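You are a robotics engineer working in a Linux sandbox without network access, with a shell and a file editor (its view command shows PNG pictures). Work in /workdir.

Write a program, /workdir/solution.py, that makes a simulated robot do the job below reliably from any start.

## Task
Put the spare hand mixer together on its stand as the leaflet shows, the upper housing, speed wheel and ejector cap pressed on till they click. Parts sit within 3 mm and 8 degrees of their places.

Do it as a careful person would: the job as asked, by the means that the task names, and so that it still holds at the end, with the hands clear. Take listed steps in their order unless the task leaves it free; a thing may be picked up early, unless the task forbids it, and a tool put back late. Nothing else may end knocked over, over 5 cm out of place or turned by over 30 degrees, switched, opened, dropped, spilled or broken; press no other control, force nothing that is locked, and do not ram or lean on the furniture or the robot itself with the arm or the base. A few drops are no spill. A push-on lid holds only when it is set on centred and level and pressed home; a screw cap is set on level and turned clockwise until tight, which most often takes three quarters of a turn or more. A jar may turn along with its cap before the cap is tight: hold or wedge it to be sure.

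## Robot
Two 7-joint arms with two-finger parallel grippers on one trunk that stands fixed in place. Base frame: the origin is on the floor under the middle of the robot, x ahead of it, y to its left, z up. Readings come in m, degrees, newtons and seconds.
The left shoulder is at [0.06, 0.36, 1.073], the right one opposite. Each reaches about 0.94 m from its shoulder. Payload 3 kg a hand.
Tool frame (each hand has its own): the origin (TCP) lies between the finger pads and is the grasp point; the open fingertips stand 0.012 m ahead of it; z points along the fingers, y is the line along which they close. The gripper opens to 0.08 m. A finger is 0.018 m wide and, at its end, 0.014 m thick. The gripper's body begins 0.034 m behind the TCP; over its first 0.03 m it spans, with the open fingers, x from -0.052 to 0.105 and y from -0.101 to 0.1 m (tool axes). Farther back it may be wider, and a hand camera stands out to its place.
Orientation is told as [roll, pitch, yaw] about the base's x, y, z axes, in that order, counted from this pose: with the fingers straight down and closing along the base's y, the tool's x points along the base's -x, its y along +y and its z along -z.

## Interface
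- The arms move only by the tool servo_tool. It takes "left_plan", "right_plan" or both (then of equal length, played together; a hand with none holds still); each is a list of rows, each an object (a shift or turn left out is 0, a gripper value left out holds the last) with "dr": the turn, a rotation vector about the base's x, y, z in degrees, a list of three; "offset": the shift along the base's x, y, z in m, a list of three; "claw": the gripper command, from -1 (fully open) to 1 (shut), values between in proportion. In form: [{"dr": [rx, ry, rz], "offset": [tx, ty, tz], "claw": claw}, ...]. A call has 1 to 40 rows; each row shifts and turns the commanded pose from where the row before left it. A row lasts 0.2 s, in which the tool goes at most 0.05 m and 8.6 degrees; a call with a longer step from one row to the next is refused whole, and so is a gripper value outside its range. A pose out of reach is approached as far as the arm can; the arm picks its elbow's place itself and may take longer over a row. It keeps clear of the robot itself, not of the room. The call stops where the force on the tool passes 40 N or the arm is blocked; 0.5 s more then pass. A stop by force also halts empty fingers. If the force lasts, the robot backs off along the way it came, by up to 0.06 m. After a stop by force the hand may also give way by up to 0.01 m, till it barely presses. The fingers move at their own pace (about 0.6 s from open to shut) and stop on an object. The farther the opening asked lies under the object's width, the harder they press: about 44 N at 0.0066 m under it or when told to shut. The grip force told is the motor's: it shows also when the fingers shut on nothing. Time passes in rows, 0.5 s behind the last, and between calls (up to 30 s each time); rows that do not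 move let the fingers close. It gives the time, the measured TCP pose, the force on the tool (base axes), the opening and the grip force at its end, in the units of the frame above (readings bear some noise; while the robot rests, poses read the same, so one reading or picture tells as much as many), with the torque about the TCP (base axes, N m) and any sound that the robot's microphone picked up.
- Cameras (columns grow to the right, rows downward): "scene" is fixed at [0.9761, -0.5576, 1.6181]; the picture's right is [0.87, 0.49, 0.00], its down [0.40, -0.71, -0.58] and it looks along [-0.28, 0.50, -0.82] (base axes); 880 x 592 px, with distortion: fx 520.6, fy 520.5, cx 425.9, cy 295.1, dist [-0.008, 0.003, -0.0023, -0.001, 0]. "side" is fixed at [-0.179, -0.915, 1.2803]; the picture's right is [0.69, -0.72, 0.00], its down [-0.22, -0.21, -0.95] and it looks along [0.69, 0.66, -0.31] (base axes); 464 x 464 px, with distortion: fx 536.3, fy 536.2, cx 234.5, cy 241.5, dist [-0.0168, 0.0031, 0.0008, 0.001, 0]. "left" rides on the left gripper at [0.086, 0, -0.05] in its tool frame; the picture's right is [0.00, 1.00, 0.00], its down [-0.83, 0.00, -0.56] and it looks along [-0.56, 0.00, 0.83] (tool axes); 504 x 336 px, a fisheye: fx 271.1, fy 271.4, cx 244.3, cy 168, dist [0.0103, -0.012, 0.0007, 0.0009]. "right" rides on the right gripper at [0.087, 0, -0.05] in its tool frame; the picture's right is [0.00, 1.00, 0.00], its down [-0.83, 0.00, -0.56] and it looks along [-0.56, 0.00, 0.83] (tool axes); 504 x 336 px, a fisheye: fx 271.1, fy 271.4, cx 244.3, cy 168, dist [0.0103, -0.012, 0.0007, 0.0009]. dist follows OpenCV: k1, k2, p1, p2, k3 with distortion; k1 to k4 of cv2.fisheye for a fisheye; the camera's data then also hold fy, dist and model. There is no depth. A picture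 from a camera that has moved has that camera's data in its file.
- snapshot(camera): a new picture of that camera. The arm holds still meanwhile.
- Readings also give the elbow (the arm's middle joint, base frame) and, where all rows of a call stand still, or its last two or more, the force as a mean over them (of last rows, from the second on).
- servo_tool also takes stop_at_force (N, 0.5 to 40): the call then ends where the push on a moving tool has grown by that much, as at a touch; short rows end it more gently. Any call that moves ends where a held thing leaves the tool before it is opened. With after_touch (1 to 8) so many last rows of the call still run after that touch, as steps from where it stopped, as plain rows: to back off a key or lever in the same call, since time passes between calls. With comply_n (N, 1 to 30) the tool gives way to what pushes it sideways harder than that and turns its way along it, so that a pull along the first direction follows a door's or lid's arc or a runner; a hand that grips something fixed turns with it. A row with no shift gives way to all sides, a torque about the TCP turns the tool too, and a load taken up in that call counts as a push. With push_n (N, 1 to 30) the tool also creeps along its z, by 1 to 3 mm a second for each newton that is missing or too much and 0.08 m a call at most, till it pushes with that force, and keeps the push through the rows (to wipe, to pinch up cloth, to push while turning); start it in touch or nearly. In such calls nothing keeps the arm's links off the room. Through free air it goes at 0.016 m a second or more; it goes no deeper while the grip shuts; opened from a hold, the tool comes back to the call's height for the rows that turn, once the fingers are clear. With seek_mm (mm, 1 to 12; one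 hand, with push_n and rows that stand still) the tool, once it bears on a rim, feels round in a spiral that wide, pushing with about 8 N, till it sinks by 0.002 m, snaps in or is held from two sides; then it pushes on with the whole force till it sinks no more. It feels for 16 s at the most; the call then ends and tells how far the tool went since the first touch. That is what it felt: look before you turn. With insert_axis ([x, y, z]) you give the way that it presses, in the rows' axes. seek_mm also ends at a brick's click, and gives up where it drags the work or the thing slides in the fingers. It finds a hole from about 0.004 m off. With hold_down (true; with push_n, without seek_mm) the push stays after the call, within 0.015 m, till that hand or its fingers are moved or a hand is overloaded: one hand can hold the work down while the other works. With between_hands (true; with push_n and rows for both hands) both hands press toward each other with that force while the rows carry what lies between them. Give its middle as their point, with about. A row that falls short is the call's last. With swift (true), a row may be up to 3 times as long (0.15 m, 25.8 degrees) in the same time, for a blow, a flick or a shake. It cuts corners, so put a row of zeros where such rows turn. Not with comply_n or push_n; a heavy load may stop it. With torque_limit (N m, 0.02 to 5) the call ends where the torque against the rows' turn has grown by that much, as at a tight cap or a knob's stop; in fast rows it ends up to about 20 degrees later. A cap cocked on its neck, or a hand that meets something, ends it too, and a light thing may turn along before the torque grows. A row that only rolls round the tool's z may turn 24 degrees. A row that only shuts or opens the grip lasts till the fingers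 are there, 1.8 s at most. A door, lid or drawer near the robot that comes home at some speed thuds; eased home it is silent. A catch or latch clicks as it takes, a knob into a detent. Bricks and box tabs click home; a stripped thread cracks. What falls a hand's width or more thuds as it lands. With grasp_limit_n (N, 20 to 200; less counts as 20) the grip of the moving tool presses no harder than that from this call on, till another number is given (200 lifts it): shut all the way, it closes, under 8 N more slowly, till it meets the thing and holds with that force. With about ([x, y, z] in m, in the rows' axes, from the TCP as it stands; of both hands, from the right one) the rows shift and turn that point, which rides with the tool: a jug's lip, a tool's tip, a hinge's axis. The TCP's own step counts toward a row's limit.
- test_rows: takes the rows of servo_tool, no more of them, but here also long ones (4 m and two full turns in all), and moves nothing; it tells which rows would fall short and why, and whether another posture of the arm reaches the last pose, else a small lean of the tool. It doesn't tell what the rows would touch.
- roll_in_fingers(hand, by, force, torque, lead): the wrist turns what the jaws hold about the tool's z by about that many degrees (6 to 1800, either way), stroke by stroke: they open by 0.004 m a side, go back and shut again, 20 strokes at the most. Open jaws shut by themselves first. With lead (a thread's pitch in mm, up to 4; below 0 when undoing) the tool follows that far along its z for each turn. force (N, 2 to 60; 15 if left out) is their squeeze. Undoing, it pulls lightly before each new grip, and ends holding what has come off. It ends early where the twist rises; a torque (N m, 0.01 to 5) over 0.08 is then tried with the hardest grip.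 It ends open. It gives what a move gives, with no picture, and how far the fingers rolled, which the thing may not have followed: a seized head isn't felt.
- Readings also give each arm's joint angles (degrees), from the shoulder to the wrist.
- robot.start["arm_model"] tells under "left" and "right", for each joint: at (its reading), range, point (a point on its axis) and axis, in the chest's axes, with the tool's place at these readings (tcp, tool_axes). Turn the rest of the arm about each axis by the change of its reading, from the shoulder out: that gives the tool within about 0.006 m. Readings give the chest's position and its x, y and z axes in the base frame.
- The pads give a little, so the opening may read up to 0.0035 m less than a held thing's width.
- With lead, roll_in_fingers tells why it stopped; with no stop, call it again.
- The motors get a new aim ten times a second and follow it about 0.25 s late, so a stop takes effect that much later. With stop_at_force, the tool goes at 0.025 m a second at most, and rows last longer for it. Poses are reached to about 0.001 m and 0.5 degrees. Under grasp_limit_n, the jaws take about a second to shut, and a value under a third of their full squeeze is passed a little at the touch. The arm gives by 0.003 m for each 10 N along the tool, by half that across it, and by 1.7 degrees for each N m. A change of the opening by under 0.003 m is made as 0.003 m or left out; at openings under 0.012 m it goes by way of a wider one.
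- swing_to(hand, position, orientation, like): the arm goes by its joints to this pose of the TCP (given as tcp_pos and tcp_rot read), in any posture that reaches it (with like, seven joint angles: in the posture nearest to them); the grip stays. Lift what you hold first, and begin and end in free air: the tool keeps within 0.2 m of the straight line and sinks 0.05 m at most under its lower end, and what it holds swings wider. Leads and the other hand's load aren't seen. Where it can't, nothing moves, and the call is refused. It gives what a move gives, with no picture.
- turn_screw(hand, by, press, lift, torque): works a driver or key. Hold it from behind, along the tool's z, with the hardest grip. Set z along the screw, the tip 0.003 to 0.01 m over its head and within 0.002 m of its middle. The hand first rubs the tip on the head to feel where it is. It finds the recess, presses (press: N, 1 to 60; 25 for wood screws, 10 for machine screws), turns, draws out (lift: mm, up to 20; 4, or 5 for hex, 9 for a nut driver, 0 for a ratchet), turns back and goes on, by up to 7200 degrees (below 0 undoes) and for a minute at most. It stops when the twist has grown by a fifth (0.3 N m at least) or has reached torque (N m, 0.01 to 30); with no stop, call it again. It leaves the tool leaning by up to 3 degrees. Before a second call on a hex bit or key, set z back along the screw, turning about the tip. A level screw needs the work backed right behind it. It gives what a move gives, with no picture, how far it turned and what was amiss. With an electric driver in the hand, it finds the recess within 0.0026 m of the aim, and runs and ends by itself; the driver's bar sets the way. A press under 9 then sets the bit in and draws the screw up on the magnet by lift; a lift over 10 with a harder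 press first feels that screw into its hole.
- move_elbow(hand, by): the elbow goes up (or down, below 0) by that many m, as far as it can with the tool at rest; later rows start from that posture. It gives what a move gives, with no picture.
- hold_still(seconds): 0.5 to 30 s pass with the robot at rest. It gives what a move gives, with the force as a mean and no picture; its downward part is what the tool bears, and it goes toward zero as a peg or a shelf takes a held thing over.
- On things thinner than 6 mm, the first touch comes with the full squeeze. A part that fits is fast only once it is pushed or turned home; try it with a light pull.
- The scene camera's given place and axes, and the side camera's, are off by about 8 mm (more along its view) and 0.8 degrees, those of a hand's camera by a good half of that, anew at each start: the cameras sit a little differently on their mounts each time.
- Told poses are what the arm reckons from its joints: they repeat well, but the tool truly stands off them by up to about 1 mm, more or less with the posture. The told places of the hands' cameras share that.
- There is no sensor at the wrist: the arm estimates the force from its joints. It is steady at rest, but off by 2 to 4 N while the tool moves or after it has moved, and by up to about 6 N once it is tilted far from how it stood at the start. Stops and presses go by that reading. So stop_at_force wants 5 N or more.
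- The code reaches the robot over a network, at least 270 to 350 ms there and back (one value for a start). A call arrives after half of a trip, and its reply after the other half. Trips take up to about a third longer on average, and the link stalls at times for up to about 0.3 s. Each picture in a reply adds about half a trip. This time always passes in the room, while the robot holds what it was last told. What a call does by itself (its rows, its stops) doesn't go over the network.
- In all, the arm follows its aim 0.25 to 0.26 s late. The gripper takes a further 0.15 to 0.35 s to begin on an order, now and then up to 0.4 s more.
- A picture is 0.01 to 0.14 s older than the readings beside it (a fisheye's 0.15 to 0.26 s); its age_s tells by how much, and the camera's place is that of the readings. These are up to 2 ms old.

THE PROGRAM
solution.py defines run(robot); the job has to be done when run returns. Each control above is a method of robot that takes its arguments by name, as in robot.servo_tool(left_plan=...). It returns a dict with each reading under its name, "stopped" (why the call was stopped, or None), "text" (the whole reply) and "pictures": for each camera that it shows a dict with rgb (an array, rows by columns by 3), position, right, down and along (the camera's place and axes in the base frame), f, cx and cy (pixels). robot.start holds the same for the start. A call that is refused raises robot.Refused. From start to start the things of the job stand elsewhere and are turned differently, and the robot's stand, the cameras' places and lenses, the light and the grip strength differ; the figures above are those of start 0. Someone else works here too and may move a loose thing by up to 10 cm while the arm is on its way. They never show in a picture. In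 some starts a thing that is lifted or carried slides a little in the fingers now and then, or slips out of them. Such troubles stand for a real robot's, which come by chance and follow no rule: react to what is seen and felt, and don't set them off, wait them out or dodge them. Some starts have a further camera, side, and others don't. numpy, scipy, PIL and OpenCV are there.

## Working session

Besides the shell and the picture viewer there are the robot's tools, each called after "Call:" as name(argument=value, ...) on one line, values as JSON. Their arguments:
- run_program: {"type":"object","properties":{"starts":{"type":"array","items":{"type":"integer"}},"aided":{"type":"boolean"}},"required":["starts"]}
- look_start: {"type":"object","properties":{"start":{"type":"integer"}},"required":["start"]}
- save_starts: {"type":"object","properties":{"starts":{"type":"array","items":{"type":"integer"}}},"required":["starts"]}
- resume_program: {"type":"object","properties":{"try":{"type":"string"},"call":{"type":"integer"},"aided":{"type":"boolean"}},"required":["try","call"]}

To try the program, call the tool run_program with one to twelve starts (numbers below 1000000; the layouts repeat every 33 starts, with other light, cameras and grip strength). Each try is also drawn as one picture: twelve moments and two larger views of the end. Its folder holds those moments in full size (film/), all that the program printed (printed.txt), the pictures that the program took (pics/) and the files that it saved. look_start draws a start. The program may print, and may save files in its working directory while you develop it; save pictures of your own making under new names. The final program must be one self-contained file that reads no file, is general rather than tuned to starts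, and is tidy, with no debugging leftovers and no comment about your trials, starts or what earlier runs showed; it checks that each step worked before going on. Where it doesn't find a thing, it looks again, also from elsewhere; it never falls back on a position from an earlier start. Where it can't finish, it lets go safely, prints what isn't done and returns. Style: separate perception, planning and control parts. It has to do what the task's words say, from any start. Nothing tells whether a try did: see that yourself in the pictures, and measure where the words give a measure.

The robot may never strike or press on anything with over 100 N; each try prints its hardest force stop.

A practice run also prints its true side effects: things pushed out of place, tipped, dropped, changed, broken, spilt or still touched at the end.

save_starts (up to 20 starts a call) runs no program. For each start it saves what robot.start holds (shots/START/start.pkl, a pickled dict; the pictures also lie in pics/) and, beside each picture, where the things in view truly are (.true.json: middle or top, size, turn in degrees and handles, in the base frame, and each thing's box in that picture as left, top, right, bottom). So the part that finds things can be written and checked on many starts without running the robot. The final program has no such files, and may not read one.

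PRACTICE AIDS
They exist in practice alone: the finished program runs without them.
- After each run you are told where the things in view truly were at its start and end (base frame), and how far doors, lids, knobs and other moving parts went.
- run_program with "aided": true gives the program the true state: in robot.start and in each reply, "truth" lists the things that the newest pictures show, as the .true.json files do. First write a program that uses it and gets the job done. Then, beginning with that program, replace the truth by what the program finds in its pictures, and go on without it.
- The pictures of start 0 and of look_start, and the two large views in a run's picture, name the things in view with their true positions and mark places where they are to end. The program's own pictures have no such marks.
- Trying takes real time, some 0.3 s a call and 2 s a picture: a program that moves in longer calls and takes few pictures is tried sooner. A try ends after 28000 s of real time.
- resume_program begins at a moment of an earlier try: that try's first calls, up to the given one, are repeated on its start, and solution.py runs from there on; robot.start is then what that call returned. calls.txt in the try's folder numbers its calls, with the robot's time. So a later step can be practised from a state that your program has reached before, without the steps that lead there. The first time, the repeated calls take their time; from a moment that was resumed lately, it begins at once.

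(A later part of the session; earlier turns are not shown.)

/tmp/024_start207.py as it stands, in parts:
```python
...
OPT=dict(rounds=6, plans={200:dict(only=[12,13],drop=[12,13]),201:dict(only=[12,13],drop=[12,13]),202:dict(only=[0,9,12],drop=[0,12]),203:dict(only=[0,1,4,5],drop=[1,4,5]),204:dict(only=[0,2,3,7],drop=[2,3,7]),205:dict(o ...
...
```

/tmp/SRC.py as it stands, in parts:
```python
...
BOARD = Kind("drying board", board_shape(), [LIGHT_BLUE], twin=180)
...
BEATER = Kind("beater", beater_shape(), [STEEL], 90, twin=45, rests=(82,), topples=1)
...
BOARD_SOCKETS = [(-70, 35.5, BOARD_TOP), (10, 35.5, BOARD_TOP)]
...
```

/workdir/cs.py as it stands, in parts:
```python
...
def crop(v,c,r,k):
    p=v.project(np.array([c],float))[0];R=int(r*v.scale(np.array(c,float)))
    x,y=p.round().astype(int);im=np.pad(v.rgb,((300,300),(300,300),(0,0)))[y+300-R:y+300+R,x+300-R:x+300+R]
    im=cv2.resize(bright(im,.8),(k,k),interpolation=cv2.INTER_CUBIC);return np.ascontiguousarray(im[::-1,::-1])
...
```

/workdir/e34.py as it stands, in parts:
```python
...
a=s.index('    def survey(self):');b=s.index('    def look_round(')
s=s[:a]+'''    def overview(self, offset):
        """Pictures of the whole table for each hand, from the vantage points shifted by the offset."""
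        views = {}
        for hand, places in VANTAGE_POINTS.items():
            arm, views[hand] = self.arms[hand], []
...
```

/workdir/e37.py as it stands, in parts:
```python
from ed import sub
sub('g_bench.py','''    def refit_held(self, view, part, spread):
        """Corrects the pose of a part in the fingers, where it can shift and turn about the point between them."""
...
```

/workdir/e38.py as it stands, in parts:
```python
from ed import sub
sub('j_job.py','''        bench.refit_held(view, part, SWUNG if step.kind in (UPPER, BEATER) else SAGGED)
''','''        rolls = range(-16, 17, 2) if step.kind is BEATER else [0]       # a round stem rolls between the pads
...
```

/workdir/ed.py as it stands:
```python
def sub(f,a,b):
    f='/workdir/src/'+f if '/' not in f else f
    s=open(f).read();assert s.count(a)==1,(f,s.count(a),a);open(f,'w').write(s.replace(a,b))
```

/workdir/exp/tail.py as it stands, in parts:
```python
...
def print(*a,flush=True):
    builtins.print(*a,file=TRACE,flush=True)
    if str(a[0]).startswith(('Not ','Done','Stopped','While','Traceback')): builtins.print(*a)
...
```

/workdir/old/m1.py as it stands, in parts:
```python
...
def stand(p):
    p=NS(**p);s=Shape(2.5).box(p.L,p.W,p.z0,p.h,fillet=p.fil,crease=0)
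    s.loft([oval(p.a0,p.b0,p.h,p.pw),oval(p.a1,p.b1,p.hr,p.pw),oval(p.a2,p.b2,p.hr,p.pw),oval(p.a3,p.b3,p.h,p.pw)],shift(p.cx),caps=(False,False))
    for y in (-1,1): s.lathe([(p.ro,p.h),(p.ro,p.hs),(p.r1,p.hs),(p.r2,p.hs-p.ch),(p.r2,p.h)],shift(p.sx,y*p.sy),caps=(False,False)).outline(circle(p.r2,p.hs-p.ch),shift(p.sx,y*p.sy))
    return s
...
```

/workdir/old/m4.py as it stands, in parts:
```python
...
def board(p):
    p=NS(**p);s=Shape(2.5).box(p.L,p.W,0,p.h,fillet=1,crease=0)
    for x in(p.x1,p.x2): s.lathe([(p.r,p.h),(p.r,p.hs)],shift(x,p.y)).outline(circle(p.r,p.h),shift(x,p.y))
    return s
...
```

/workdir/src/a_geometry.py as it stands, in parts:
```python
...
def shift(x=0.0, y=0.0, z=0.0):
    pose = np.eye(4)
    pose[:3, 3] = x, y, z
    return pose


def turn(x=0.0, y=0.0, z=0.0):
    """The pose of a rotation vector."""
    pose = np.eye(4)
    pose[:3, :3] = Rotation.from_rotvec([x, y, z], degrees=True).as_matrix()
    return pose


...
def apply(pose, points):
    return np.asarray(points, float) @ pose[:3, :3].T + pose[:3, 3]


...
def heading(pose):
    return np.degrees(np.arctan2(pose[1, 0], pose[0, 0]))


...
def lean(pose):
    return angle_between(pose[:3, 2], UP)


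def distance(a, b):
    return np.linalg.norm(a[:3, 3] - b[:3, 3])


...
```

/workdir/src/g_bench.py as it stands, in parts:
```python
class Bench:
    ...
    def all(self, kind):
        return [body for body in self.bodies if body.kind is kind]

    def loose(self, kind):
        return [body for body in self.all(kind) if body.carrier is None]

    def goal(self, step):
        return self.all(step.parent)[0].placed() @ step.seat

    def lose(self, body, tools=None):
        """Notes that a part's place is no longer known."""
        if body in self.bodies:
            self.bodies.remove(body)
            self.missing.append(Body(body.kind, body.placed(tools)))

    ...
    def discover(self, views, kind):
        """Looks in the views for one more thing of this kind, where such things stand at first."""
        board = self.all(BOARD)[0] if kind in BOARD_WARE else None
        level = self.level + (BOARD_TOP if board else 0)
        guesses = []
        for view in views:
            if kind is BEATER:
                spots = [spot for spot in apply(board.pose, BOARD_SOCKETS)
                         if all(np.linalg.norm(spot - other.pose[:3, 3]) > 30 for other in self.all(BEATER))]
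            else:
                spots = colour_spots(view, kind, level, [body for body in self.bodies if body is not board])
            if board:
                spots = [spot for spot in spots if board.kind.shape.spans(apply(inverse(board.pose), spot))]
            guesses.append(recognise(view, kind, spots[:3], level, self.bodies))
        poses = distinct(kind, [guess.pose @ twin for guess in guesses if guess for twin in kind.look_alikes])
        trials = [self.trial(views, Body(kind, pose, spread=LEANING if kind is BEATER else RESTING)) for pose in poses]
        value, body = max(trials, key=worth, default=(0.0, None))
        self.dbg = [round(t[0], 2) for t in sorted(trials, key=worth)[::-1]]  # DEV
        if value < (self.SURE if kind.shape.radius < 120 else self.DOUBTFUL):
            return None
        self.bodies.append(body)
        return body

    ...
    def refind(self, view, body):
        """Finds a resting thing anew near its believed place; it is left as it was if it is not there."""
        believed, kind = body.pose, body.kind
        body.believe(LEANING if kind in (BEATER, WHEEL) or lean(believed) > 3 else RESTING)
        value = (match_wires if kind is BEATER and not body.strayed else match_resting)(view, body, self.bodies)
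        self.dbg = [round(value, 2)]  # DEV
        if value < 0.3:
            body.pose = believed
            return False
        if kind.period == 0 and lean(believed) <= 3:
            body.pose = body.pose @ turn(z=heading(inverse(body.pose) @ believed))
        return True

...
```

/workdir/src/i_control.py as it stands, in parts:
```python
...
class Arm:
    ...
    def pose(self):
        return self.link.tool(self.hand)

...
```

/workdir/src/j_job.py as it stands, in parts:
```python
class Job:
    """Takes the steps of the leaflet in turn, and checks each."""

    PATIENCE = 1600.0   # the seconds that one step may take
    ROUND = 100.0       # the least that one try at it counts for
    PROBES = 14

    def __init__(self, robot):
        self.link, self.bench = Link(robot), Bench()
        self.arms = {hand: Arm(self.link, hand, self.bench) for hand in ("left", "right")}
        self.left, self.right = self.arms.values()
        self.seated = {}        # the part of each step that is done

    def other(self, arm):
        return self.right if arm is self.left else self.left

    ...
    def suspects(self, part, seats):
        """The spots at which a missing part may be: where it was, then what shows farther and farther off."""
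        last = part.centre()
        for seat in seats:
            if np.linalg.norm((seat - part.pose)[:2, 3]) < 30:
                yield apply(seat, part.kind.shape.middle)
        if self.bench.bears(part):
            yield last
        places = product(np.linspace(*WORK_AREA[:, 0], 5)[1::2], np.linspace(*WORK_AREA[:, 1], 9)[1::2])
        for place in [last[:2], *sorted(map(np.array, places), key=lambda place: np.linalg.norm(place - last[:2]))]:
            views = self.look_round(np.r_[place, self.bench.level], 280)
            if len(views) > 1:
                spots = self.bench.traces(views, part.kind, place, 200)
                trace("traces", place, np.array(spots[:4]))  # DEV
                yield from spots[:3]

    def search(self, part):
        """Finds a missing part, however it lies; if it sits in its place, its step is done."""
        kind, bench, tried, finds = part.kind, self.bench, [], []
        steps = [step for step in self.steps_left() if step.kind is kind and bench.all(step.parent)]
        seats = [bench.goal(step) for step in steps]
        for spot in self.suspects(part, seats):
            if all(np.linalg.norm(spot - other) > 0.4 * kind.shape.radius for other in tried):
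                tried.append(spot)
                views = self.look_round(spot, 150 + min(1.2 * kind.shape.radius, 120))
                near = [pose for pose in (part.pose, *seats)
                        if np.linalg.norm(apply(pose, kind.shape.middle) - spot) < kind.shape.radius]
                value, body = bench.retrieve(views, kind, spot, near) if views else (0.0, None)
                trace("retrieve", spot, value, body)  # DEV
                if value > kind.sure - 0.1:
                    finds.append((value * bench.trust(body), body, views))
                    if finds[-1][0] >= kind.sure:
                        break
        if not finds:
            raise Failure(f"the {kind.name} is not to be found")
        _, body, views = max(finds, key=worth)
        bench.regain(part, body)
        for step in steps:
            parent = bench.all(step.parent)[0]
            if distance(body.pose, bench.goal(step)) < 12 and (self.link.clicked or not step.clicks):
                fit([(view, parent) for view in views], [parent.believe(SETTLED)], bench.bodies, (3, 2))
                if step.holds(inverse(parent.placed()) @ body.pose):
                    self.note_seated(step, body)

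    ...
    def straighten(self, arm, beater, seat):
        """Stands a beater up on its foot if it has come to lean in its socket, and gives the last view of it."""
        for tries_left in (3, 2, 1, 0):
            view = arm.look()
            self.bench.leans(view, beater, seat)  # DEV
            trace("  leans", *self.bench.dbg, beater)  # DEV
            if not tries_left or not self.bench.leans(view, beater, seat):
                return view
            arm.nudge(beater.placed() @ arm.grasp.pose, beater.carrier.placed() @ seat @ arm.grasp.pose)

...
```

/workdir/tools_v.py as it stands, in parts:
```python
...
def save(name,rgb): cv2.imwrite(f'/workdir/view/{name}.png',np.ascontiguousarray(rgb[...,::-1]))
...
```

View /workdir/view/a.png

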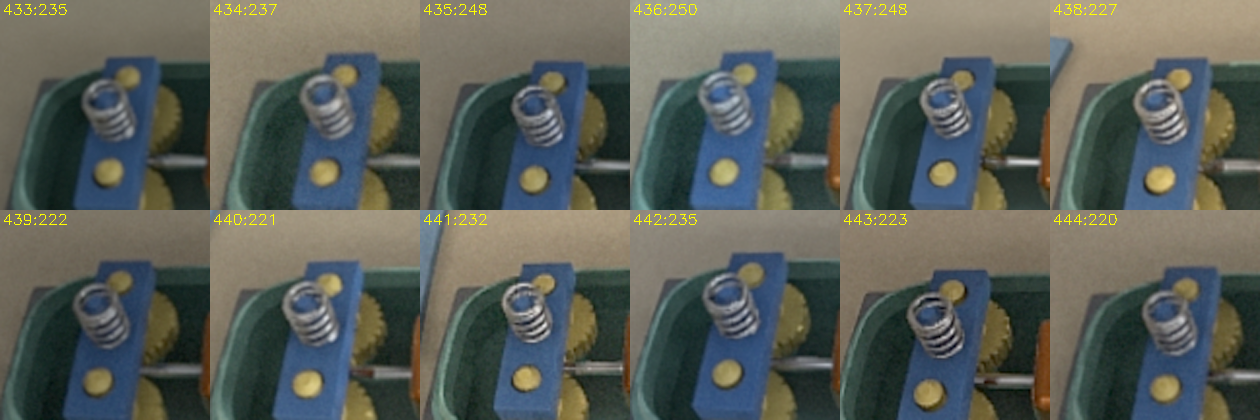

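View /workdir/runs/037_start443/film.png

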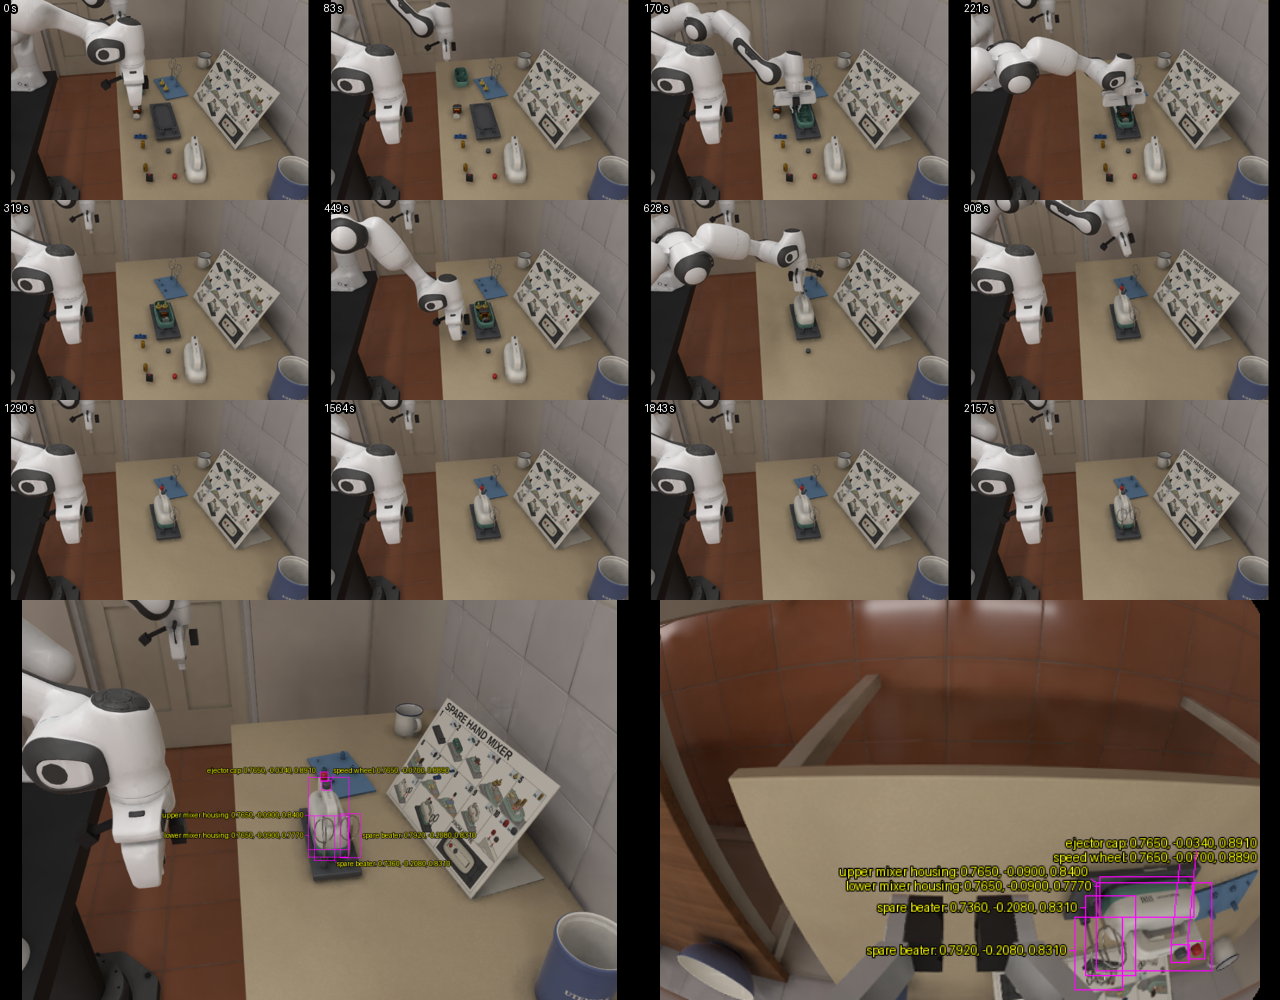

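```bash
cd /workdir; awk '$1>=300' runs/037_start443/calls.txt | awk '{printf "%s:%s%s ", $1,int($2),($4=="snapshot"?"S":($4=="servo_tool"?"":substr($4,1,2)))}'; echo; ls runs/037_start443/pics | grep png | awk -F_ '$1>=310' | tr '\n' ' '; cat exp/tail.py | head -120
```

```text
300:818 301:820 302:822 303:822S 304:834 305:835 306:842 307:843S 308:848 309:850 310:852 311:854 312:856 313:858 314:862 315:863S 316:869 317:870S 318:876 319:876S 320:908 321:908S 322:911 323:912S 324:919 325:919S 326:925 327:925S 328:951 329:952S 330:968 331:968S 332:972 333:972S 334:979 335:979S 336:985 337:985S 338:1003 339:1003S 340:1010 341:1010S 342:1028 343:1034 344:1035S 345:1041 346:1041S 347:1050 348:1050S 349:1087 350:1094 351:1094S 352:1101 353:1101S 354:1110 355:1112 356:1112S 357:1120 358:1120S 359:1126 360:1126S 361:1134 362:1135S 363:1159 364:1159S 365:1165 366:1166S 367:1175 368:1175S 369:1209 370:1216 371:1216S 372:1223 373:1223S 374:1228 375:1229S 376:1235 377:1236S 378:1264 379:1264S 380:1281 381:1282S 382:1290 383:1298 384:1298S 385:1305 386:1306S 387:1311 388:1312S 389:1333 390:1340 391:1340S 392:1346 393:1347S 394:1355 395:1355S 396:1392 397:1400 398:1400S 399:1406 400:1407S 401:1435 402:1442 403:1443S 404:1450 405:1450S 406:1455 407:1456S 408:1462 409:1462S 410:1484 411:1485S 412:1491 413:1491S 414:1499 415:1500S 416:1525 417:1526S 418:1532 419:1532S 420:1563 421:1570 422:1571S 423:1577 424:1577S 425:1585 426:1585S 427:1593 428:1593S 429:1600 430:1600S 431:1608 432:1609S 433:1643 434:1643S 435:1649 436:1649S 437:1658 438:1658S 439:1683 440:1688 441:1689S 442:1695 443:1695S 444:1704 445:1704S 446:1712 447:1719 448:1719S 449:1725 450:1726S 451:1735 452:1737 453:1737S 454:1745 455:1745S 456:1751 457:1751S 458:1759 459:1760S 460:1793 461:1794S 462:1799 463:1800S 464:1809 465:1809S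 466:1843 467:1850 468:1850S 469:1857 470:1858S 471:1865 472:1865S 473:1871 474:1872S 475:1880 476:1881S 477:1909 478:1909S 479:1916 480:1916S 481:1925 482:1925S 483:1955 484:1960 485:1960S 486:1966 487:1966S 488:1975 489:1976S 490:1983 491:1983S 492:1989 493:1990S 494:1999 495:2000 496:2000S 497:2030 498:2031 499:2031S 500:2034 501:2036 502:2038 503:2038S 504:2041 505:2046 506:2047S 507:2056 508:2058 509:2059S 510:2061 511:2063 512:2065 513:2066 514:2068 515:2075 516:2082 517:2084 518:2084S 519:2092 520:2094 521:2096 522:2097 523:2101 524:2103 525:2104 526:2107 527:2107S 528:2112 529:2114 530:2115 531:2117 532:2119 533:2121 534:2121S 535:2125 536:2127 537:2129 538:2130 539:2132 540:2134 541:2136 542:2136S 543:2148 544:2149 545:2149S 546:2156 
319_right.png 333_right.png 341_right.png 346_left.png 354_left.png 356_left.png 358_left.png 361_left.png 363_left.png 365_left.png 367_left.png 369_left.png 372_left.png 374_left.png 376_left.png 378_left.png 380_left.png 382_left.png 386_right.png 388_right.png 390_right.png 394_left.png 396_left.png 399_left.png 401_left.png 403_left.png 405_left.png 408_left.png 410_left.png 412_left.png 415_right.png 418_right.png 420_right.png 422_right.png 424_right.png 426_right.png 430_left.png 432_left.png 434_left.png 437_right.png 439_right.png 441_right.png 445_left.png 447_left.png 450_right.png 452_right.png 454_right.png 456_right.png 459_right.png 461_right.png 463_right.png 465_right.png 467_right.png 471_left.png 473_left.png 475_left.png 477_left.png 479_left.png 481_left.png 483_left.png 486_left.png 488_left.png 491_right.png 493_right.png 495_right.png 498_left.png 500_left.png 504_left.png 506_left.png 508_left.png 510_left.png 512_left.png 514_left.png 516_left.png 520_right.png 522_right.png 524_right.png 526_right.png 528_right.png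 530_right.png 532_right.png 534_right.png 538_left.png 540_left.png 542_left.png 544_left.png 546_left.png 549_left.png 552_left.png 556_left.png 559_left.png 563_right.png 572_right.png 581_right.png 588_right.png 596_right.png 599_right.png 

# ---- development only ----
import pickle,builtins
TRACE=open('trace.txt','w')
def print(*a,flush=True):
    builtins.print(*a,file=TRACE,flush=True)
    if str(a[0]).startswith(('Not ','Done','Stopped','While','Traceback')): builtins.print(*a)
np.set_printoptions(suppress=True,precision=1,linewidth=220,legacy='1.25')
KIND={'mixer stand':STAND,'drying board':BOARD,'lower mixer housing':LOWER,'upper mixer housing':UPPER,'mixer motor':MOTOR,'worm wheel':WHEEL,'brush holder':BRUSH,'speed switch':SWITCH,'ejector yoke':YOKE,'ejector spring':SPRING,'ejector cap':CAP,'speed wheel':DIAL,'spare beater':BEATER}
class Spy:
    now=None
    def __init__(s,robot):
        s.robot=robot;s.start=robot.start;s.Refused=robot.Refused;s.n=0;s.truth={};s.last=robot.start;s.f=open('log.pkl','wb');s.note('start',{},robot.start);Spy.now=s
    def note(s,name,k,r):
        pickle.dump((name,k,dict(r)),s.f);s.f.flush()
        new={}
        for t in r.get('truth') or []: new.setdefault(t['name'],[]).append(t)
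        s.truth.update(new)
        if 'left_tcp_pos' in r: s.last=r
        if name!='start':
            t=r['text']
            if r.get('stopped') and 'as was asked' not in r['stopped']: print(f'    [{s.n}] STOP',r['stopped'][:160])
            for l in t.split('\n'):
                if l.startswith('heard') or 'out of reach' in l or 'short' in l: print(f'    [{s.n}]',l[:160])
    job=None;plan=None
    def drop(s,k):
        if not OPT.get('drop') or not s.job: return
        if s.plan is None:
            s.rng=np.random.default_rng(int(abs(s.start['left_tcp_pos'][0])*1e5)+OPT.get('seed',0));s.calls={}
            s.plan={i:(0 if s.rng.random()<.2 else 1+(i>11)*int(s.rng.random()<.4)*4,s.rng.random()) for i in range(14) if (i in OPT['drop'] if isinstance(OPT['drop'],list) else s.rng.random()<OPT['drop'])}
        left=s.job.steps_left()
        for h,a in s.job.arms.items():
            rows=k.get(h+'_plan')
            if rows and a.load and left and len(k)==1 and any(any(r.get('offset',[0])) for r in rows):
                i=STEPS.index(left[0]);c=s.calls[i]=s.calls.get(i,-1)+1
                if i in s.plan and c>=s.plan[i][0]:
                    moving=[j for j,r in enumerate(rows) if any(r.get('offset',[0]))];j=moving[int(OPT.get('row',s.plan.pop(i)[1])*len(moving))]
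                    rows=[dict(r) for r in rows[:min(j+3,40)]];rows[j]['claw']=1-min(80,a.opening+7)/40;k[h+'_plan']=rows
                    print('    TEST DROP',a.load.kind.name,'call',c,'row',j,'of',len(moving));return True
    def __getattr__(s,name):
        def call(**k):
            fake=s.drop(k) if name=='servo_tool' else None
            r=getattr(s.robot,name)(**k);s.n+=1
            if fake: r=dict(r);r['stopped']='(test) the held thing left the tool'
            s.note(name,k,r);return r
        return call
def trace(*a):
    out=[];spy=Spy.now
    for x in a:
        if isinstance(x,Body):
            L=Link.__new__(Link);L.reading=spy.last;T=L.tools;c=x.centre(T);P=x.placed(T)
            ts=[t for n,l in spy.truth.items() if KIND.get(n) is x.kind for t in l]
            if ts:
                t=min(ts,key=lambda t:np.linalg.norm(1000*np.array(t['centre'])-c))
                out.append(f"err{(c-1000*np.array(t['centre']))} yaw{wrap(heading(P)-t['yaw'],x.kind.period) if x.kind.period else 0:.0f} lean{lean(P):.0f}/{t.get('tilt')}")
            else: out.append(f'at{c} yaw{heading(P):.0f} lean{lean(P):.0f}')
        elif isinstance(x,(float,np.floating)): out.append(f'{x:.2f}')
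        elif isinstance(x,list) and x and isinstance(x[0],(float,np.floating)): out.append(str([round(float(v),2) for v in x]))
        else: out.append(str(x))
    print(f'[{spy.n}]',*out,flush=True)
_run=run
def restore(job,st):
    K={k.name:k for k in globals().values() if isinstance(k,Kind)}
    B=[Body(K[n],p) for n,p,*_ in st['bodies']]
    for b,(n,p,c,h,*x) in zip(B,st['bodies']): b.carrier=B[c] if isinstance(c,int) else c;b.height=h;b.strayed=bool(x and x[0])
    job.bench.bodies[:]=B;job.bench.level=st['level'];job.seated={STEPS[j]:B[i] for j,i in (st['seated'].items() if 'seated' in st else enumerate(st['done']))}
    job.bench.missing=[Body(K[n],p) for n,p in st.get('missing',[])]
    for a,d in zip(job.arms.values(),st['arms']):
        a.camera.told,a.camera.pose,a.camera.table_tint=d['told'],d['pose'],d['tint'];a.load=None if d['load'] is None else B[d['load']];a.grasp=d['grasp'] and Grasp(*d['grasp'])
def run(robot):
    import os,re
    m=re.search(r'start(\d+)',os.getcwd());OPT.update(OPT.get('plans',{}).get(int(m[1]) if m else getattr(robot,'number',None),{}))
    if OPT.get('only'): OPT['skip']=[i for i in range(14) if i not in OPT['only']]
    Job.PATIENCE=OPT.get('patience',Job.PATIENCE)
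    if OPT.get('skip'):
        Job.steps_left=lambda job:[s for i,s in enumerate(STEPS) if s not in job.seated and i not in OPT['skip']]
    spy=Spy(robot);init=Job.__init__
    def hook(job,*a): init(job,*a);spy.job=job
    Job.__init__=hook
    if OPT.get('resume'):
        st=pickle.load(open(f'/workdir/states/{OPT["resume"]}.pkl','rb'));spy.start=st['start'];spy.last=st['reading']
        def survey(job): restore(job,st);job.link.reading=st['reading']
        Job.survey=survey
    if OPT.get('high'):
        feel=Arm.feel
        def f(arm,goal,pace=2.0,expected=np.inf):
            h={BEATER:15,SPRING:10,YOKE:6}.get(arm.load.kind,0) if arm.load and expected==np.inf else 0
            return feel(arm,shift(z=h)@goal,pace,expected)+h
        Arm.feel=f
    if OPT.get('drop'):
        OPT.setdefault('skip',[]);asm=Job.assemble;sv=Job.survey
        Job.steps_left=lambda job:[s for i,s in enumerate(STEPS) if s not in job.seated and i not in OPT['skip']]
        def assemble(job):
            while True:
                try: return asm(job)
                except Failure as f:
                    i=STEPS.index(job.steps_left()[0]);print('Not solved:',i,f)
                    if i in(0,9,12,13) or any(a.load for a in job.arms.values()): raise
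                    OPT['skip']+=[i]+[8]*(i==7);job.bench.missing.clear();Job.survey=lambda job:None
        Job.assemble=assemble
    if OPT.get('shove'):
        fe=Job.fetch;done=set()
        def fetch(job,step):
            for p in job.bench.loose(step.kind):
                if p.strayed and lean(p.pose)>20 and step not in done:
                    done.add(step);job.shove(p,job.strategy(step));job.bench.lose(p);raise Setback('test shove')
            return fe(job,step)
        Job.fetch=fetch
    if OPT.get('until'):
        adv=Job.advance
        def advance(job,step):
            if STEPS.index(step)>=OPT['until']: raise Failure('test ends')
            adv(job,step)
        Job.advance=advance
    try: _run(spy)
    except Exception:
        import traceback;print(traceback.format_exc())
```

```bash
cd /workdir; ls runs/037_start443/film; python - <<'E'
from PIL import Image
import glob
F=sorted(glob.glob('runs/037_start443/film/*'));print(Image.open(F[0]).size)
P='runs/037_start443/pics/'
ims=[Image.open(F[i]).convert('RGB').crop((330,120,630,430)).resize((450,465)) for i in (7,8,10)]
W=Image.new('RGB',(1512,465+336*2))
for i,im in enumerate(ims): W.paste(im,(i*455,0))
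for i,n in enumerate(['354_left','356_left','358_left','544_left','546_left','549_left']): W.paste(Image.open(P+n+'.png').convert('RGB').rotate(180),(504*(i%3),465+336*(i//3)))
W.save('view/a.png')
E
```

```text
00_0s.png
01_83s.png
02_170s.png
03_221s.png
04_319s.png
05_449s.png
06_628s.png
07_908s.png
08_1290s.png
09_1564s.png
10_1843s.png
11_2157s.png
(640, 400)
```

View /workdir/view/a.png

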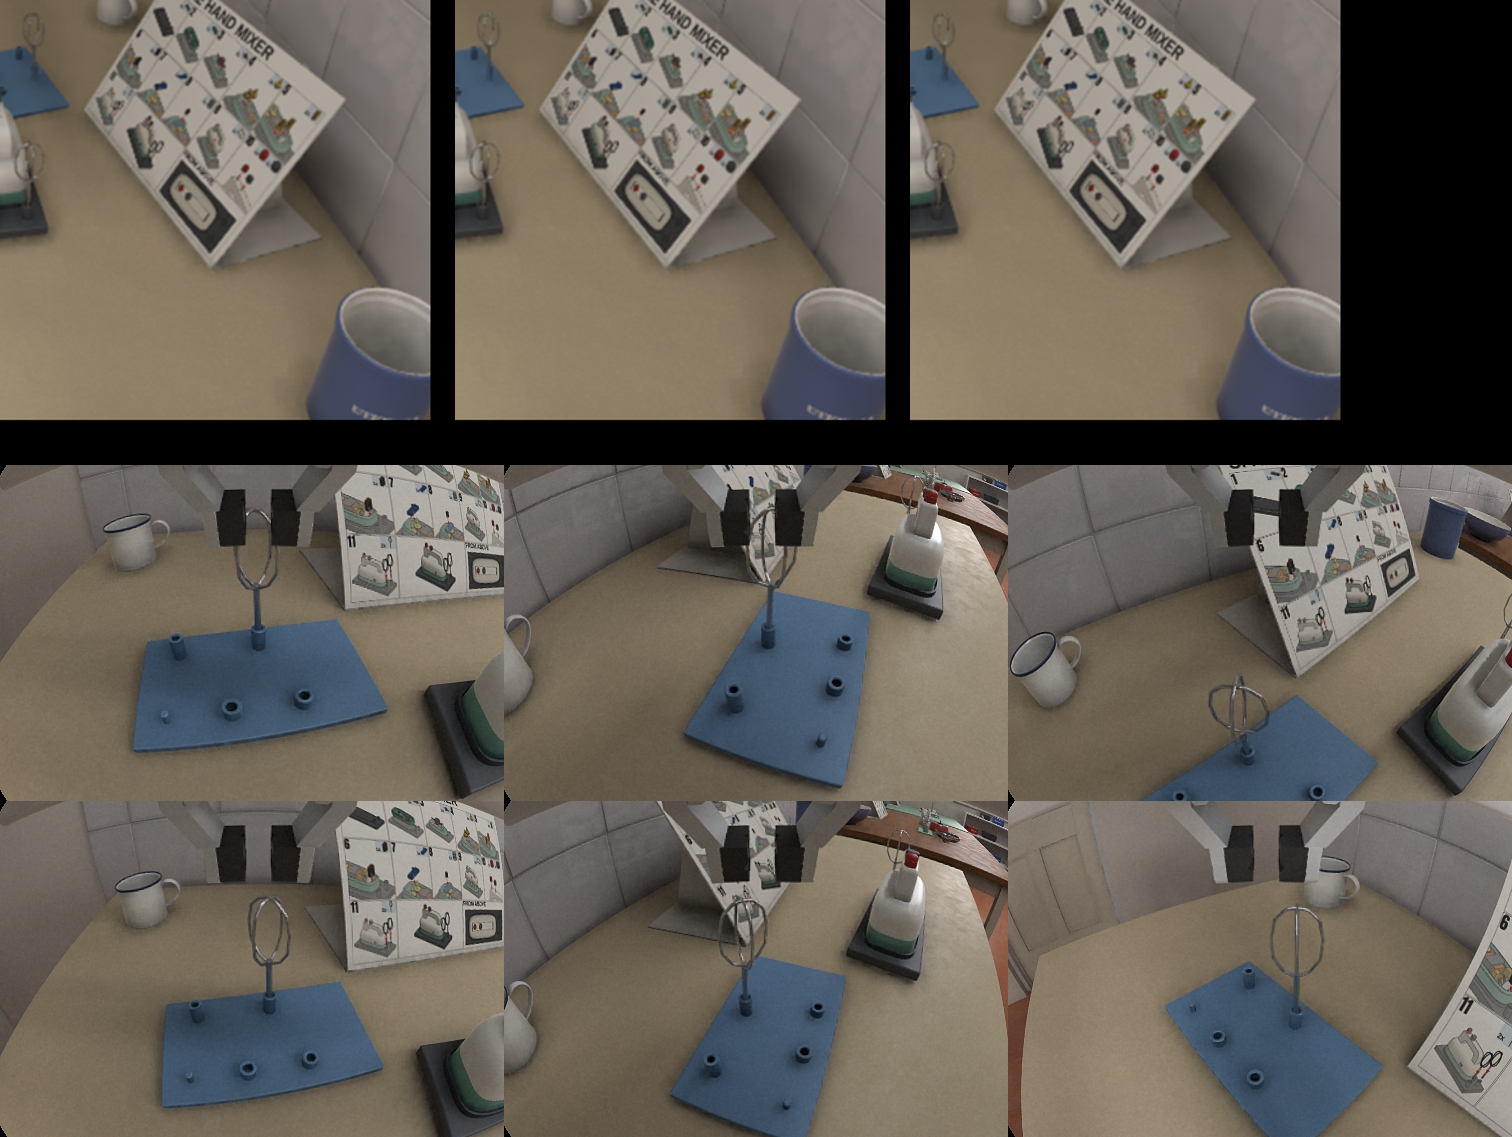

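```bash
cd /workdir; python - <<'E'
from ed import sub
sub('g_bench.py','''                spots = [spot for spot in apply(board.pose, BOARD_SOCKETS)
                         if all(np.linalg.norm(spot - other.pose[:3, 3]) > 30 for other in self.all(BEATER))]
''','''                spots = self.free_sockets()
''')
sub('g_bench.py','''    def lose(self, body, tools=None):''','''    def free_sockets(self):
        """The places on the drying board that are made for a beater, less those where one is known to stand."""
        return [spot for spot in apply(self.all(BOARD)[0].pose, BOARD_SOCKETS)
                if all(np.linalg.norm(spot - other.pose[:3, 3]) > 30 for other in self.loose(BEATER))]

    def lose(self, body, tools=None):''')
sub('g_bench.py','kind is BEATER and not body.strayed else','kind is BEATER and lean(believed) < 10 else')
sub('j_job.py','''        seats = [bench.goal(step) for step in steps]
''','''        seats = [bench.goal(step) for step in steps]
        if kind is BEATER:
            seats += [shift(*spot) @ turn(z=heading(part.pose)) for spot in bench.free_sockets()]
''')
sub('j_job.py','''        for seat in seats:
            if np.linalg.norm((seat - part.pose)[:2, 3]) < 30:
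                yield apply(seat, part.kind.shape.middle)
''','''        for seat in sorted(seats, key=lambda seat: distance(seat, part.pose)):
            if np.linalg.norm((seat - part.pose)[:2, 3]) < (90 if part.kind is BEATER else 30):
                yield apply(seat, part.kind.shape.middle)
''')
sub('j_job.py','for tries_left in (3, 2, 1, 0):','for tries_left in range(self.NUDGES, -1, -1):')
sub('j_job.py','''    PROBES = 14
''','''    PROBES = 14         # the most spots that are tried for a part's seat
    NUDGES = 5          # the most times that a leaning beater is stood up
''')
s=open('exp/tail.py').read()
s=s.replace("if i in s.plan and c>=s.plan[i][0]:","if i in s.plan and c>=OPT.get('call',s.plan[i][0]):");open('exp/tail.py','w').write(s)
E
sed -n '/def lift/,/def nudge/p' src/i_control.py; sed -n '/def check_load/,/^    def [a-z_]*(self/p' src/i_control.py; grep -n "def heading" -A4 src/a_geometry.py; grep -n "def usual_grasps" -A12 src/h_plan.py; grep -n "def taking" -A40 src/h_plan.py
./mk "only=[0,9,12,13],drop=[12,13],call=0,row=0.1,plans={443:dict(row=0.3),3:dict(row=0.4),11:dict(row=0.0)}"
```

```text
    def lift(self, height, pace=12.0):
        if self.follow([shift(z=height) @ self.pose], pace, rest=3):
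            raise Setback(f"the {self.hand} hand was held back")

    def back_away(self, way=45.0):
        self.follow([self.pose @ shift(z=-way)], 12, rest=3)

    def press(self, force):
        """Pushes straight down with this force for a moment."""
        self.servo([self.STILL] * 12, push_n=force, insert_axis=[0, 0, -1])
        self.servo([self.STILL] * 2)

    def take(self, part, grasp, target):
        """Goes in along the fingers and shuts them on the part, which they centre and square."""
        self.settle(target @ shift(z=-22))
        short = self.feel(target, 4, 2.5)
        trace("at part", short, difference(self.pose, target))  # DEV
        if short > 2.5:
            self.planner.failures.append(target)
            self.back_away()
            raise Setback(f"the fingers met something over the {part.kind.name}")
        self.set_opening(0)
        found, (less, more) = self.opening, {TO_MOVE: (5, 4), TO_FREE: (80, 6)}.get(grasp.use, (3.3, 2))
        if not max(self.EMPTY, grasp.width - less) < found < grasp.width + more:
            self.planner.failures.append(target)
            self.set_opening(grasp.approach_opening)
            self.back_away()
            raise Setback(f"the fingers shut to {found:.1f} mm on the {part.kind.name}, not {grasp.width:.1f} mm")
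        actual = inverse(self.pose) @ part.placed(self.link.tools)
        ideal = min((inverse(spin @ grasp.pose) for spin in part.kind.spins[:1 if grasp.use == TO_FREE else None]),
                    key=lambda pose: np.linalg.norm(difference(pose, actual)))
        offset = difference(actual @ inverse(ideal), np.eye(4)) * [1, 0, 1, 0, 1, 0]
        part.pose, part.carrier, part.height = nudged(np.eye(4), offset) @ inverse(grasp.pose), self.hand, None
        self.load, self.grasp = part, grasp._replace(width=found)
        trace("gripped", found, grasp.width, offset)  # DEV

    def release(self):
        """Lets go, and backs away along the fingers."""
        part, self.load = self.load, None
        part.pose, part.carrier = part.placed(self.link.tools), None
        self.set_opening(self.grasp.release_opening)
        self.back_away()

    def nudge(self, start, end):
    def check_load(self, gone=False):
        """Raises a setback if the part is out of the fingers, or hangs in them in another way than before."""
        if self.load and (gone or self.opening < self.grasp.width - max(3.5, 0.3 * self.grasp.width)):
            name = self.load.kind.name
            self.link.call("servo_tool", **{self.hand + "_plan": [{"claw": 1.0}, self.STILL, self.STILL]})
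            if self.opening < self.EMPTY:
                self.bench.lose(self.load, self.link.tools)
                self.load = None
            self.grasp = self.grasp._replace(width=self.opening, use=TO_FREE)
            raise Setback(f"the {name} has slipped in the fingers" if self.load else f"the {name} has slipped out")

    def follow(self, poses, pace=40.0, opening=None, rest=0, **options):
69:def heading(pose):
70-    return np.degrees(np.arctan2(pose[1, 0], pose[0, 0]))
71-
72-
73-def upright(pose, z):
124:def usual_grasps(part):
125-    """The grasps that serve a part's step as it stands upright."""
126-    return GRASPS[part.kind]
127-
128-
129-def square_grasps(part):
130-    """Pinches from all round, on all of the pads, that serve to put the part down in a better way."""
131-    grasps, spun = [], np.array([part.placed() @ spin for spin in part.kind.spins])
132-    for points, yaw, width in PINCH_SITES[part.kind]:
133-        for point, side, tilt in product(points, (0, 180) if part.kind.period == 360 else (0,), range(0, 360, 8)):
134-            pose = pointing(*point, yaw + side, tilt)
135-            if np.any((spun @ pose)[:, 2, 2] < -0.5):
136-                grasps += [Grasp(pose @ shift(-x, 0, -z), width, 0.5 * (point != points[0]) + cost, TO_MOVE)
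531:    def taking(self, part, tiers=3):
532-        """The hand and its choice: a grasp that serves the step if there is a good one, else a makeshift."""
533-        options = []
534-        for source, good_enough in ((usual_grasps, 30), (square_grasps, 75), (skew_grasps, 0))[:tiers]:
535-            grasps = source(part)
536-            for hand, planner in self.planners.items():
537-                options.append((hand, planner.take(part, grasps, self.sequels[hand])))
538-            best = min(options, key=lambda option: option[1].cost)
539-            if best[1].cost < good_enough:
540-                break
541-        return best
542-
543-    def shoving(self, part):
544-        """The hand and the push after which a part is likely to be easiest to take, or at least nearer and freer."""
545-        found, options = part.pose, []
546-        for hand, shove in [(hand, shove) for hand, planner in self.planners.items() for shove in planner.shoves(part)]:
547-            part.pose = shove.outcome
548-            cost = min(self.taking(part, 2)[1].cost, 100) + abs(part.centre()[0] - 650) / 10
549-            options.append((hand, shove._replace(cost=shove.cost / 3 + cost)))
550-        part.pose = found
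551-        return min(options, key=lambda option: option[1].cost, default=(None, None))
552-
553-    def outlook(self, ghost):
554-        """What it costs, over what it must, to take up a part that is let go in this pose and comes to rest."""
555-        kind = ghost.kind
556-        rest = min(kind.rests + kind.flanks, key=lambda rest: abs(rest - lean(ghost.pose)))
557-        pose = turn(*unit(np.cross(UP, ghost.pose[:3, 2])) * (rest - lean(ghost.pose))) @ ghost.pose
558-        pose[:3, 3] = ghost.pose[:3, 3]
559-        lying = rest != kind.rests[0]
560-        cost = self.taking(Body(kind, kind.laid(pose, self.bench.level)), 2 if lying else 1)[1].cost
561-        return cost - REGRASP_COST - 5 if cost > REGRASP_COST + 5 and lying else cost
562-
563-    def meeting(self, giver, taker, part, opening):
564-        """Where a hand is to hold a beater, which has this pose in it, so that the other can take it best."""
565-        def appraise(choice):
566-            hand = hand_body(choice.tool, opening)
567-            return choice.dearer(self.planners[taker].take(Body(part.kind, choice.tool @ part.pose), GRASPS[part.kind],
568-                                                           self.sequels[taker], [hand]).cost)
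569-
570-        place = shift(*MEETING_PLACE, self.bench.level + 170)
571-        choices = [Choice(abs(yaw) / 20, place @ turn(z=yaw - 86) @ inverse(part.pose)) for yaw in range(-60, 61, 15)]
```

Call:
run_program(starts=[443,3,11,441], aided=true)

```text
start 443: the program ran to its end; ended at 539 s after 152 calls; force stops 0; side effects: none; picture: runs/038_start443/film.png
truly, at the start (base frame, m): lower mixer housing middle [0.658, 0.221, 0.757], turned -91.0 degrees; worm wheel middle [0.806, 0.204, 0.77], turned -80.0 degrees; brush holder middle [0.644, -0.263, 0.758], turned -110.0 degrees; spare beater middle [0.874, 0.261, 0.819], turned -80.0 degrees; worm wheel middle [0.817, 0.144, 0.77], turned -80.0 degrees; brush holder middle [0.64, -0.39, 0.758], turned -55.0 degrees; spare beater middle [0.889, 0.183, 0.819], turned -80.0 degrees; mixer motor middle [0.643, -0.005, 0.758], turned -99.0 degrees; speed switch middle [0.65, -0.441, 0.759], turned -106.0 degrees; ejector yoke middle [0.639, -0.198, 0.752], turned -100.0 degrees; ejector spring middle [0.797, 0.258, 0.756], turned -80.0 degrees; upper mixer housing middle [0.841, -0.389, 0.791], turned -99.0 degrees; speed wheel middle [0.748, -0.305, 0.747], turned -92.0 degrees; ejector cap middle [0.748, -0.442, 0.749], turned -119.0 degrees; mixer stand middle [0.764, -0.106, 0.763], turned -90.0 degrees; drying board middle [0.85, 0.186, 0.756], turned -80.0 degrees
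truly, at the end (base frame, m): lower mixer housing middle [0.765, -0.09, 0.777], turned -90.0 degrees; worm wheel middle [0.806, 0.204, 0.77], turned -80.0 degrees; brush holder middle [0.644, -0.263, 0.758], turned -110.0 degrees; spare beater middle [0.736, -0.208, 0.831], turned -178.0 degrees; worm wheel middle [0.817, 0.144, 0.77], turned -80.0 degrees; brush holder middle [0.64, -0.39, 0.758], turned -55.0 degrees; spare beater middle [0.792, -0.208, 0.831], turned -179.0 degrees; mixer motor middle [0.643, -0.005, 0.758], turned -99.0 degrees; speed switch middle [0.65, -0.441, 0.759], turned -106.0 degrees; ejector yoke middle [0.639, -0.198, 0.752], turned -100.0 degrees; ejector spring middle [0.797, 0.258, 0.756], turned -80.0 degrees; upper mixer housing middle [0.765, -0.09, 0.84], turned -90.0 degrees; speed wheel middle [0.748, -0.305, 0.747], turned -92.0 degrees; ejector cap middle [0.748, -0.442, 0.749], turned -119.0 degrees
Done: the mixer is assembled.

start 3: the program ran to its end; ended at 802 s after 227 calls; force stops 0; side effects: none; picture: runs/038_start3/film.png
truly, at the start (base frame, m): lower mixer housing middle [0.617, 0.131, 0.757], turned -96.0 degrees; worm wheel middle [0.775, 0.224, 0.77], turned -79.0 degrees; brush holder middle [0.69, -0.262, 0.758], turned -72.0 degrees; spare beater middle [0.842, 0.283, 0.819], turned -79.0 degrees; worm wheel middle [0.787, 0.165, 0.77], turned -79.0 degrees; brush holder middle [0.657, -0.278, 0.758], turned -58.0 degrees; spare beater middle [0.858, 0.204, 0.819], turned -79.0 degrees; mixer motor middle [0.63, -0.129, 0.758], turned -72.0 degrees; speed switch middle [0.599, -0.354, 0.759], turned -55.0 degrees; ejector yoke middle [0.603, -0.229, 0.752], turned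 -106.0 degrees; ejector spring middle [0.765, 0.278, 0.756], turned -79.0 degrees; upper mixer housing middle [0.865, -0.358, 0.791], turned -92.0 degrees; speed wheel middle [0.709, -0.343, 0.747], turned -75.0 degrees; ejector cap middle [0.774, -0.42, 0.749], turned -62.0 degrees; mixer stand middle [0.764, -0.106, 0.763], turned -90.0 degrees; drying board middle [0.819, 0.207, 0.756], turned -79.0 degrees
truly, at the end (base frame, m): lower mixer housing middle [0.765, -0.09, 0.777], turned -90.0 degrees; worm wheel middle [0.775, 0.224, 0.77], turned -79.0 degrees; brush holder middle [0.69, -0.262, 0.758], turned -72.0 degrees; spare beater middle [0.792, -0.208, 0.831], turned -179.0 degrees; worm wheel middle [0.787, 0.165, 0.77], turned -79.0 degrees; brush holder middle [0.657, -0.278, 0.758], turned -58.0 degrees; spare beater middle [0.736, -0.205, 0.831], turned 179.0 degrees; mixer motor middle [0.63, -0.129, 0.758], turned -72.0 degrees; speed switch middle [0.599, -0.354, 0.759], turned -55.0 degrees; ejector yoke middle [0.603, -0.229, 0.752], turned -106.0 degrees; ejector spring middle [0.765, 0.278, 0.756], turned -79.0 degrees; upper mixer housing middle [0.765, -0.09, 0.84], turned -90.0 degrees; speed wheel middle [0.709, -0.343, 0.747], turned -75.0 degrees; ejector cap middle [0.774, -0.42, 0.749], turned -62.0 degrees
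Done: the mixer is assembled.

start 11: the program ran to its end; ended at 975 s after 249 calls; force stops 0; side effects: none; picture: runs/038_start11/film.png
truly, at the start (base frame, m): lower mixer housing middle [0.67, 0.17, 0.757], turned -117.0 degrees; worm wheel middle [0.825, 0.212, 0.77], turned -98.0 degrees; brush holder middle [0.603, -0.316, 0.758], turned -112.0 degrees; spare beater middle [0.908, 0.245, 0.819], turned -98.0 degrees; worm wheel middle [0.817, 0.152, 0.77], turned -98.0 degrees; brush holder middle [0.641, -0.382, 0.758], turned -96.0 degrees; spare beater middle [0.897, 0.166, 0.819], turned -98.0 degrees; mixer motor middle [0.652, -0.036, 0.758], turned -105.0 degrees; speed switch middle [0.631, -0.477, 0.759], turned -94.0 degrees; ejector yoke middle [0.624, -0.276, 0.752], turned -86.0 degrees; ejector spring middle [0.833, 0.266, 0.756], turned -98.0 degrees; upper mixer housing middle [0.849, -0.353, 0.791], turned -117.0 degrees; speed wheel middle [0.628, -0.198, 0.747], turned -126.0 degrees; ejector cap middle [0.719, -0.397, 0.749], turned -127.0 degrees; drying board middle [0.861, 0.181, 0.756], turned -98.0 degrees; mixer stand middle [0.764, -0.106, 0.763], turned -90.0 degrees
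truly, at the end (base frame, m): lower mixer housing middle [0.765, -0.09, 0.777], turned -90.0 degrees; worm wheel middle [0.826, 0.231, 0.77], turned -144.0 degrees; brush holder middle [0.603, -0.316, 0.758], turned -112.0 degrees; spare beater middle [0.792, -0.208, 0.831], turned -179.0 degrees; worm wheel middle [0.777, 0.196, 0.77], turned -145.0 degrees; brush holder middle [0.641, -0.382, 0.758], turned -96.0 degrees; spare beater middle [0.736, -0.208, 0.831], turned -176.0 degrees; mixer motor middle [0.652, -0.036, 0.758], turned -105.0 degrees; speed switch middle [0.631, -0.477, 0.759], turned -94.0 degrees; ejector yoke middle [0.624, -0.276, 0.752], turned -86.0 degrees; ejector spring middle [0.871, 0.263, 0.756], turned -145.0 degrees; upper mixer housing middle [0.765, -0.09, 0.84], turned -90.0 degrees; speed wheel middle [0.628, -0.198, 0.747], turned -126.0 degrees; ejector cap middle [0.719, -0.397, 0.749], turned -127.0 degrees
Done: the mixer is assembled.

start 441: the program ran to its end; ended at 647 s after 188 calls; force stops 0; side effects: none; picture: runs/038_start441/film.png
truly, at the start (base frame, m): lower mixer housing middle [0.62, 0.163, 0.757], turned -101.0 degrees; worm wheel middle [0.794, 0.178, 0.77], turned -82.0 degrees; brush holder middle [0.567, -0.203, 0.758], turned -90.0 degrees; spare beater middle [0.865, 0.233, 0.819], turned -82.0 degrees; worm wheel middle [0.802, 0.119, 0.77], turned -82.0 degrees; brush holder middle [0.667, -0.306, 0.758], turned -120.0 degrees; spare beater middle [0.875, 0.154, 0.819], turned -82.0 degrees; mixer motor middle [0.603, -0.075, 0.758], turned -90.0 degrees; speed switch middle [0.623, -0.327, 0.759], turned -121.0 degrees; ejector yoke middle [0.664, -0.257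, 0.752], turned -109.0 degrees; ejector spring middle [0.787, 0.233, 0.756], turned -82.0 degrees; upper mixer housing middle [0.825, -0.407, 0.791], turned -75.0 degrees; speed wheel middle [0.716, -0.308, 0.747], turned -76.0 degrees; ejector cap middle [0.693, -0.442, 0.749], turned -76.0 degrees; drying board middle [0.837, 0.159, 0.756], turned -82.0 degrees; mixer stand middle [0.764, -0.106, 0.763], turned -90.0 degrees
truly, at the end (base frame, m): lower mixer housing middle [0.765, -0.09, 0.777], turned -90.0 degrees; worm wheel middle [0.796, 0.193, 0.77], turned -76.0 degrees; brush holder middle [0.567, -0.203, 0.758], turned -90.0 degrees; spare beater middle [0.736, -0.208, 0.831], turned -179.0 degrees; worm wheel middle [0.806, 0.135, 0.77], turned -80.0 degrees; brush holder middle [0.667, -0.306, 0.758], turned -120.0 degrees; spare beater middle [0.792, -0.208, 0.831], turned -179.0 degrees; mixer motor middle [0.603, -0.075, 0.758], turned -90.0 degrees; speed switch middle [0.623, -0.327, 0.759], turned -121.0 degrees; ejector yoke middle [0.664, -0.257, 0.752], turned -109.0 degrees; ejector spring middle [0.786, 0.248, 0.756], turned -70.0 degrees; upper mixer housing middle [0.765, -0.09, 0.84], turned -90.0 degrees; speed wheel middle [0.716, -0.308, 0.747], turned -76.0 degrees; ejector cap middle [0.693, -0.442, 0.749], turned -76.0 degrees
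Done: the mixer is assembled.
```

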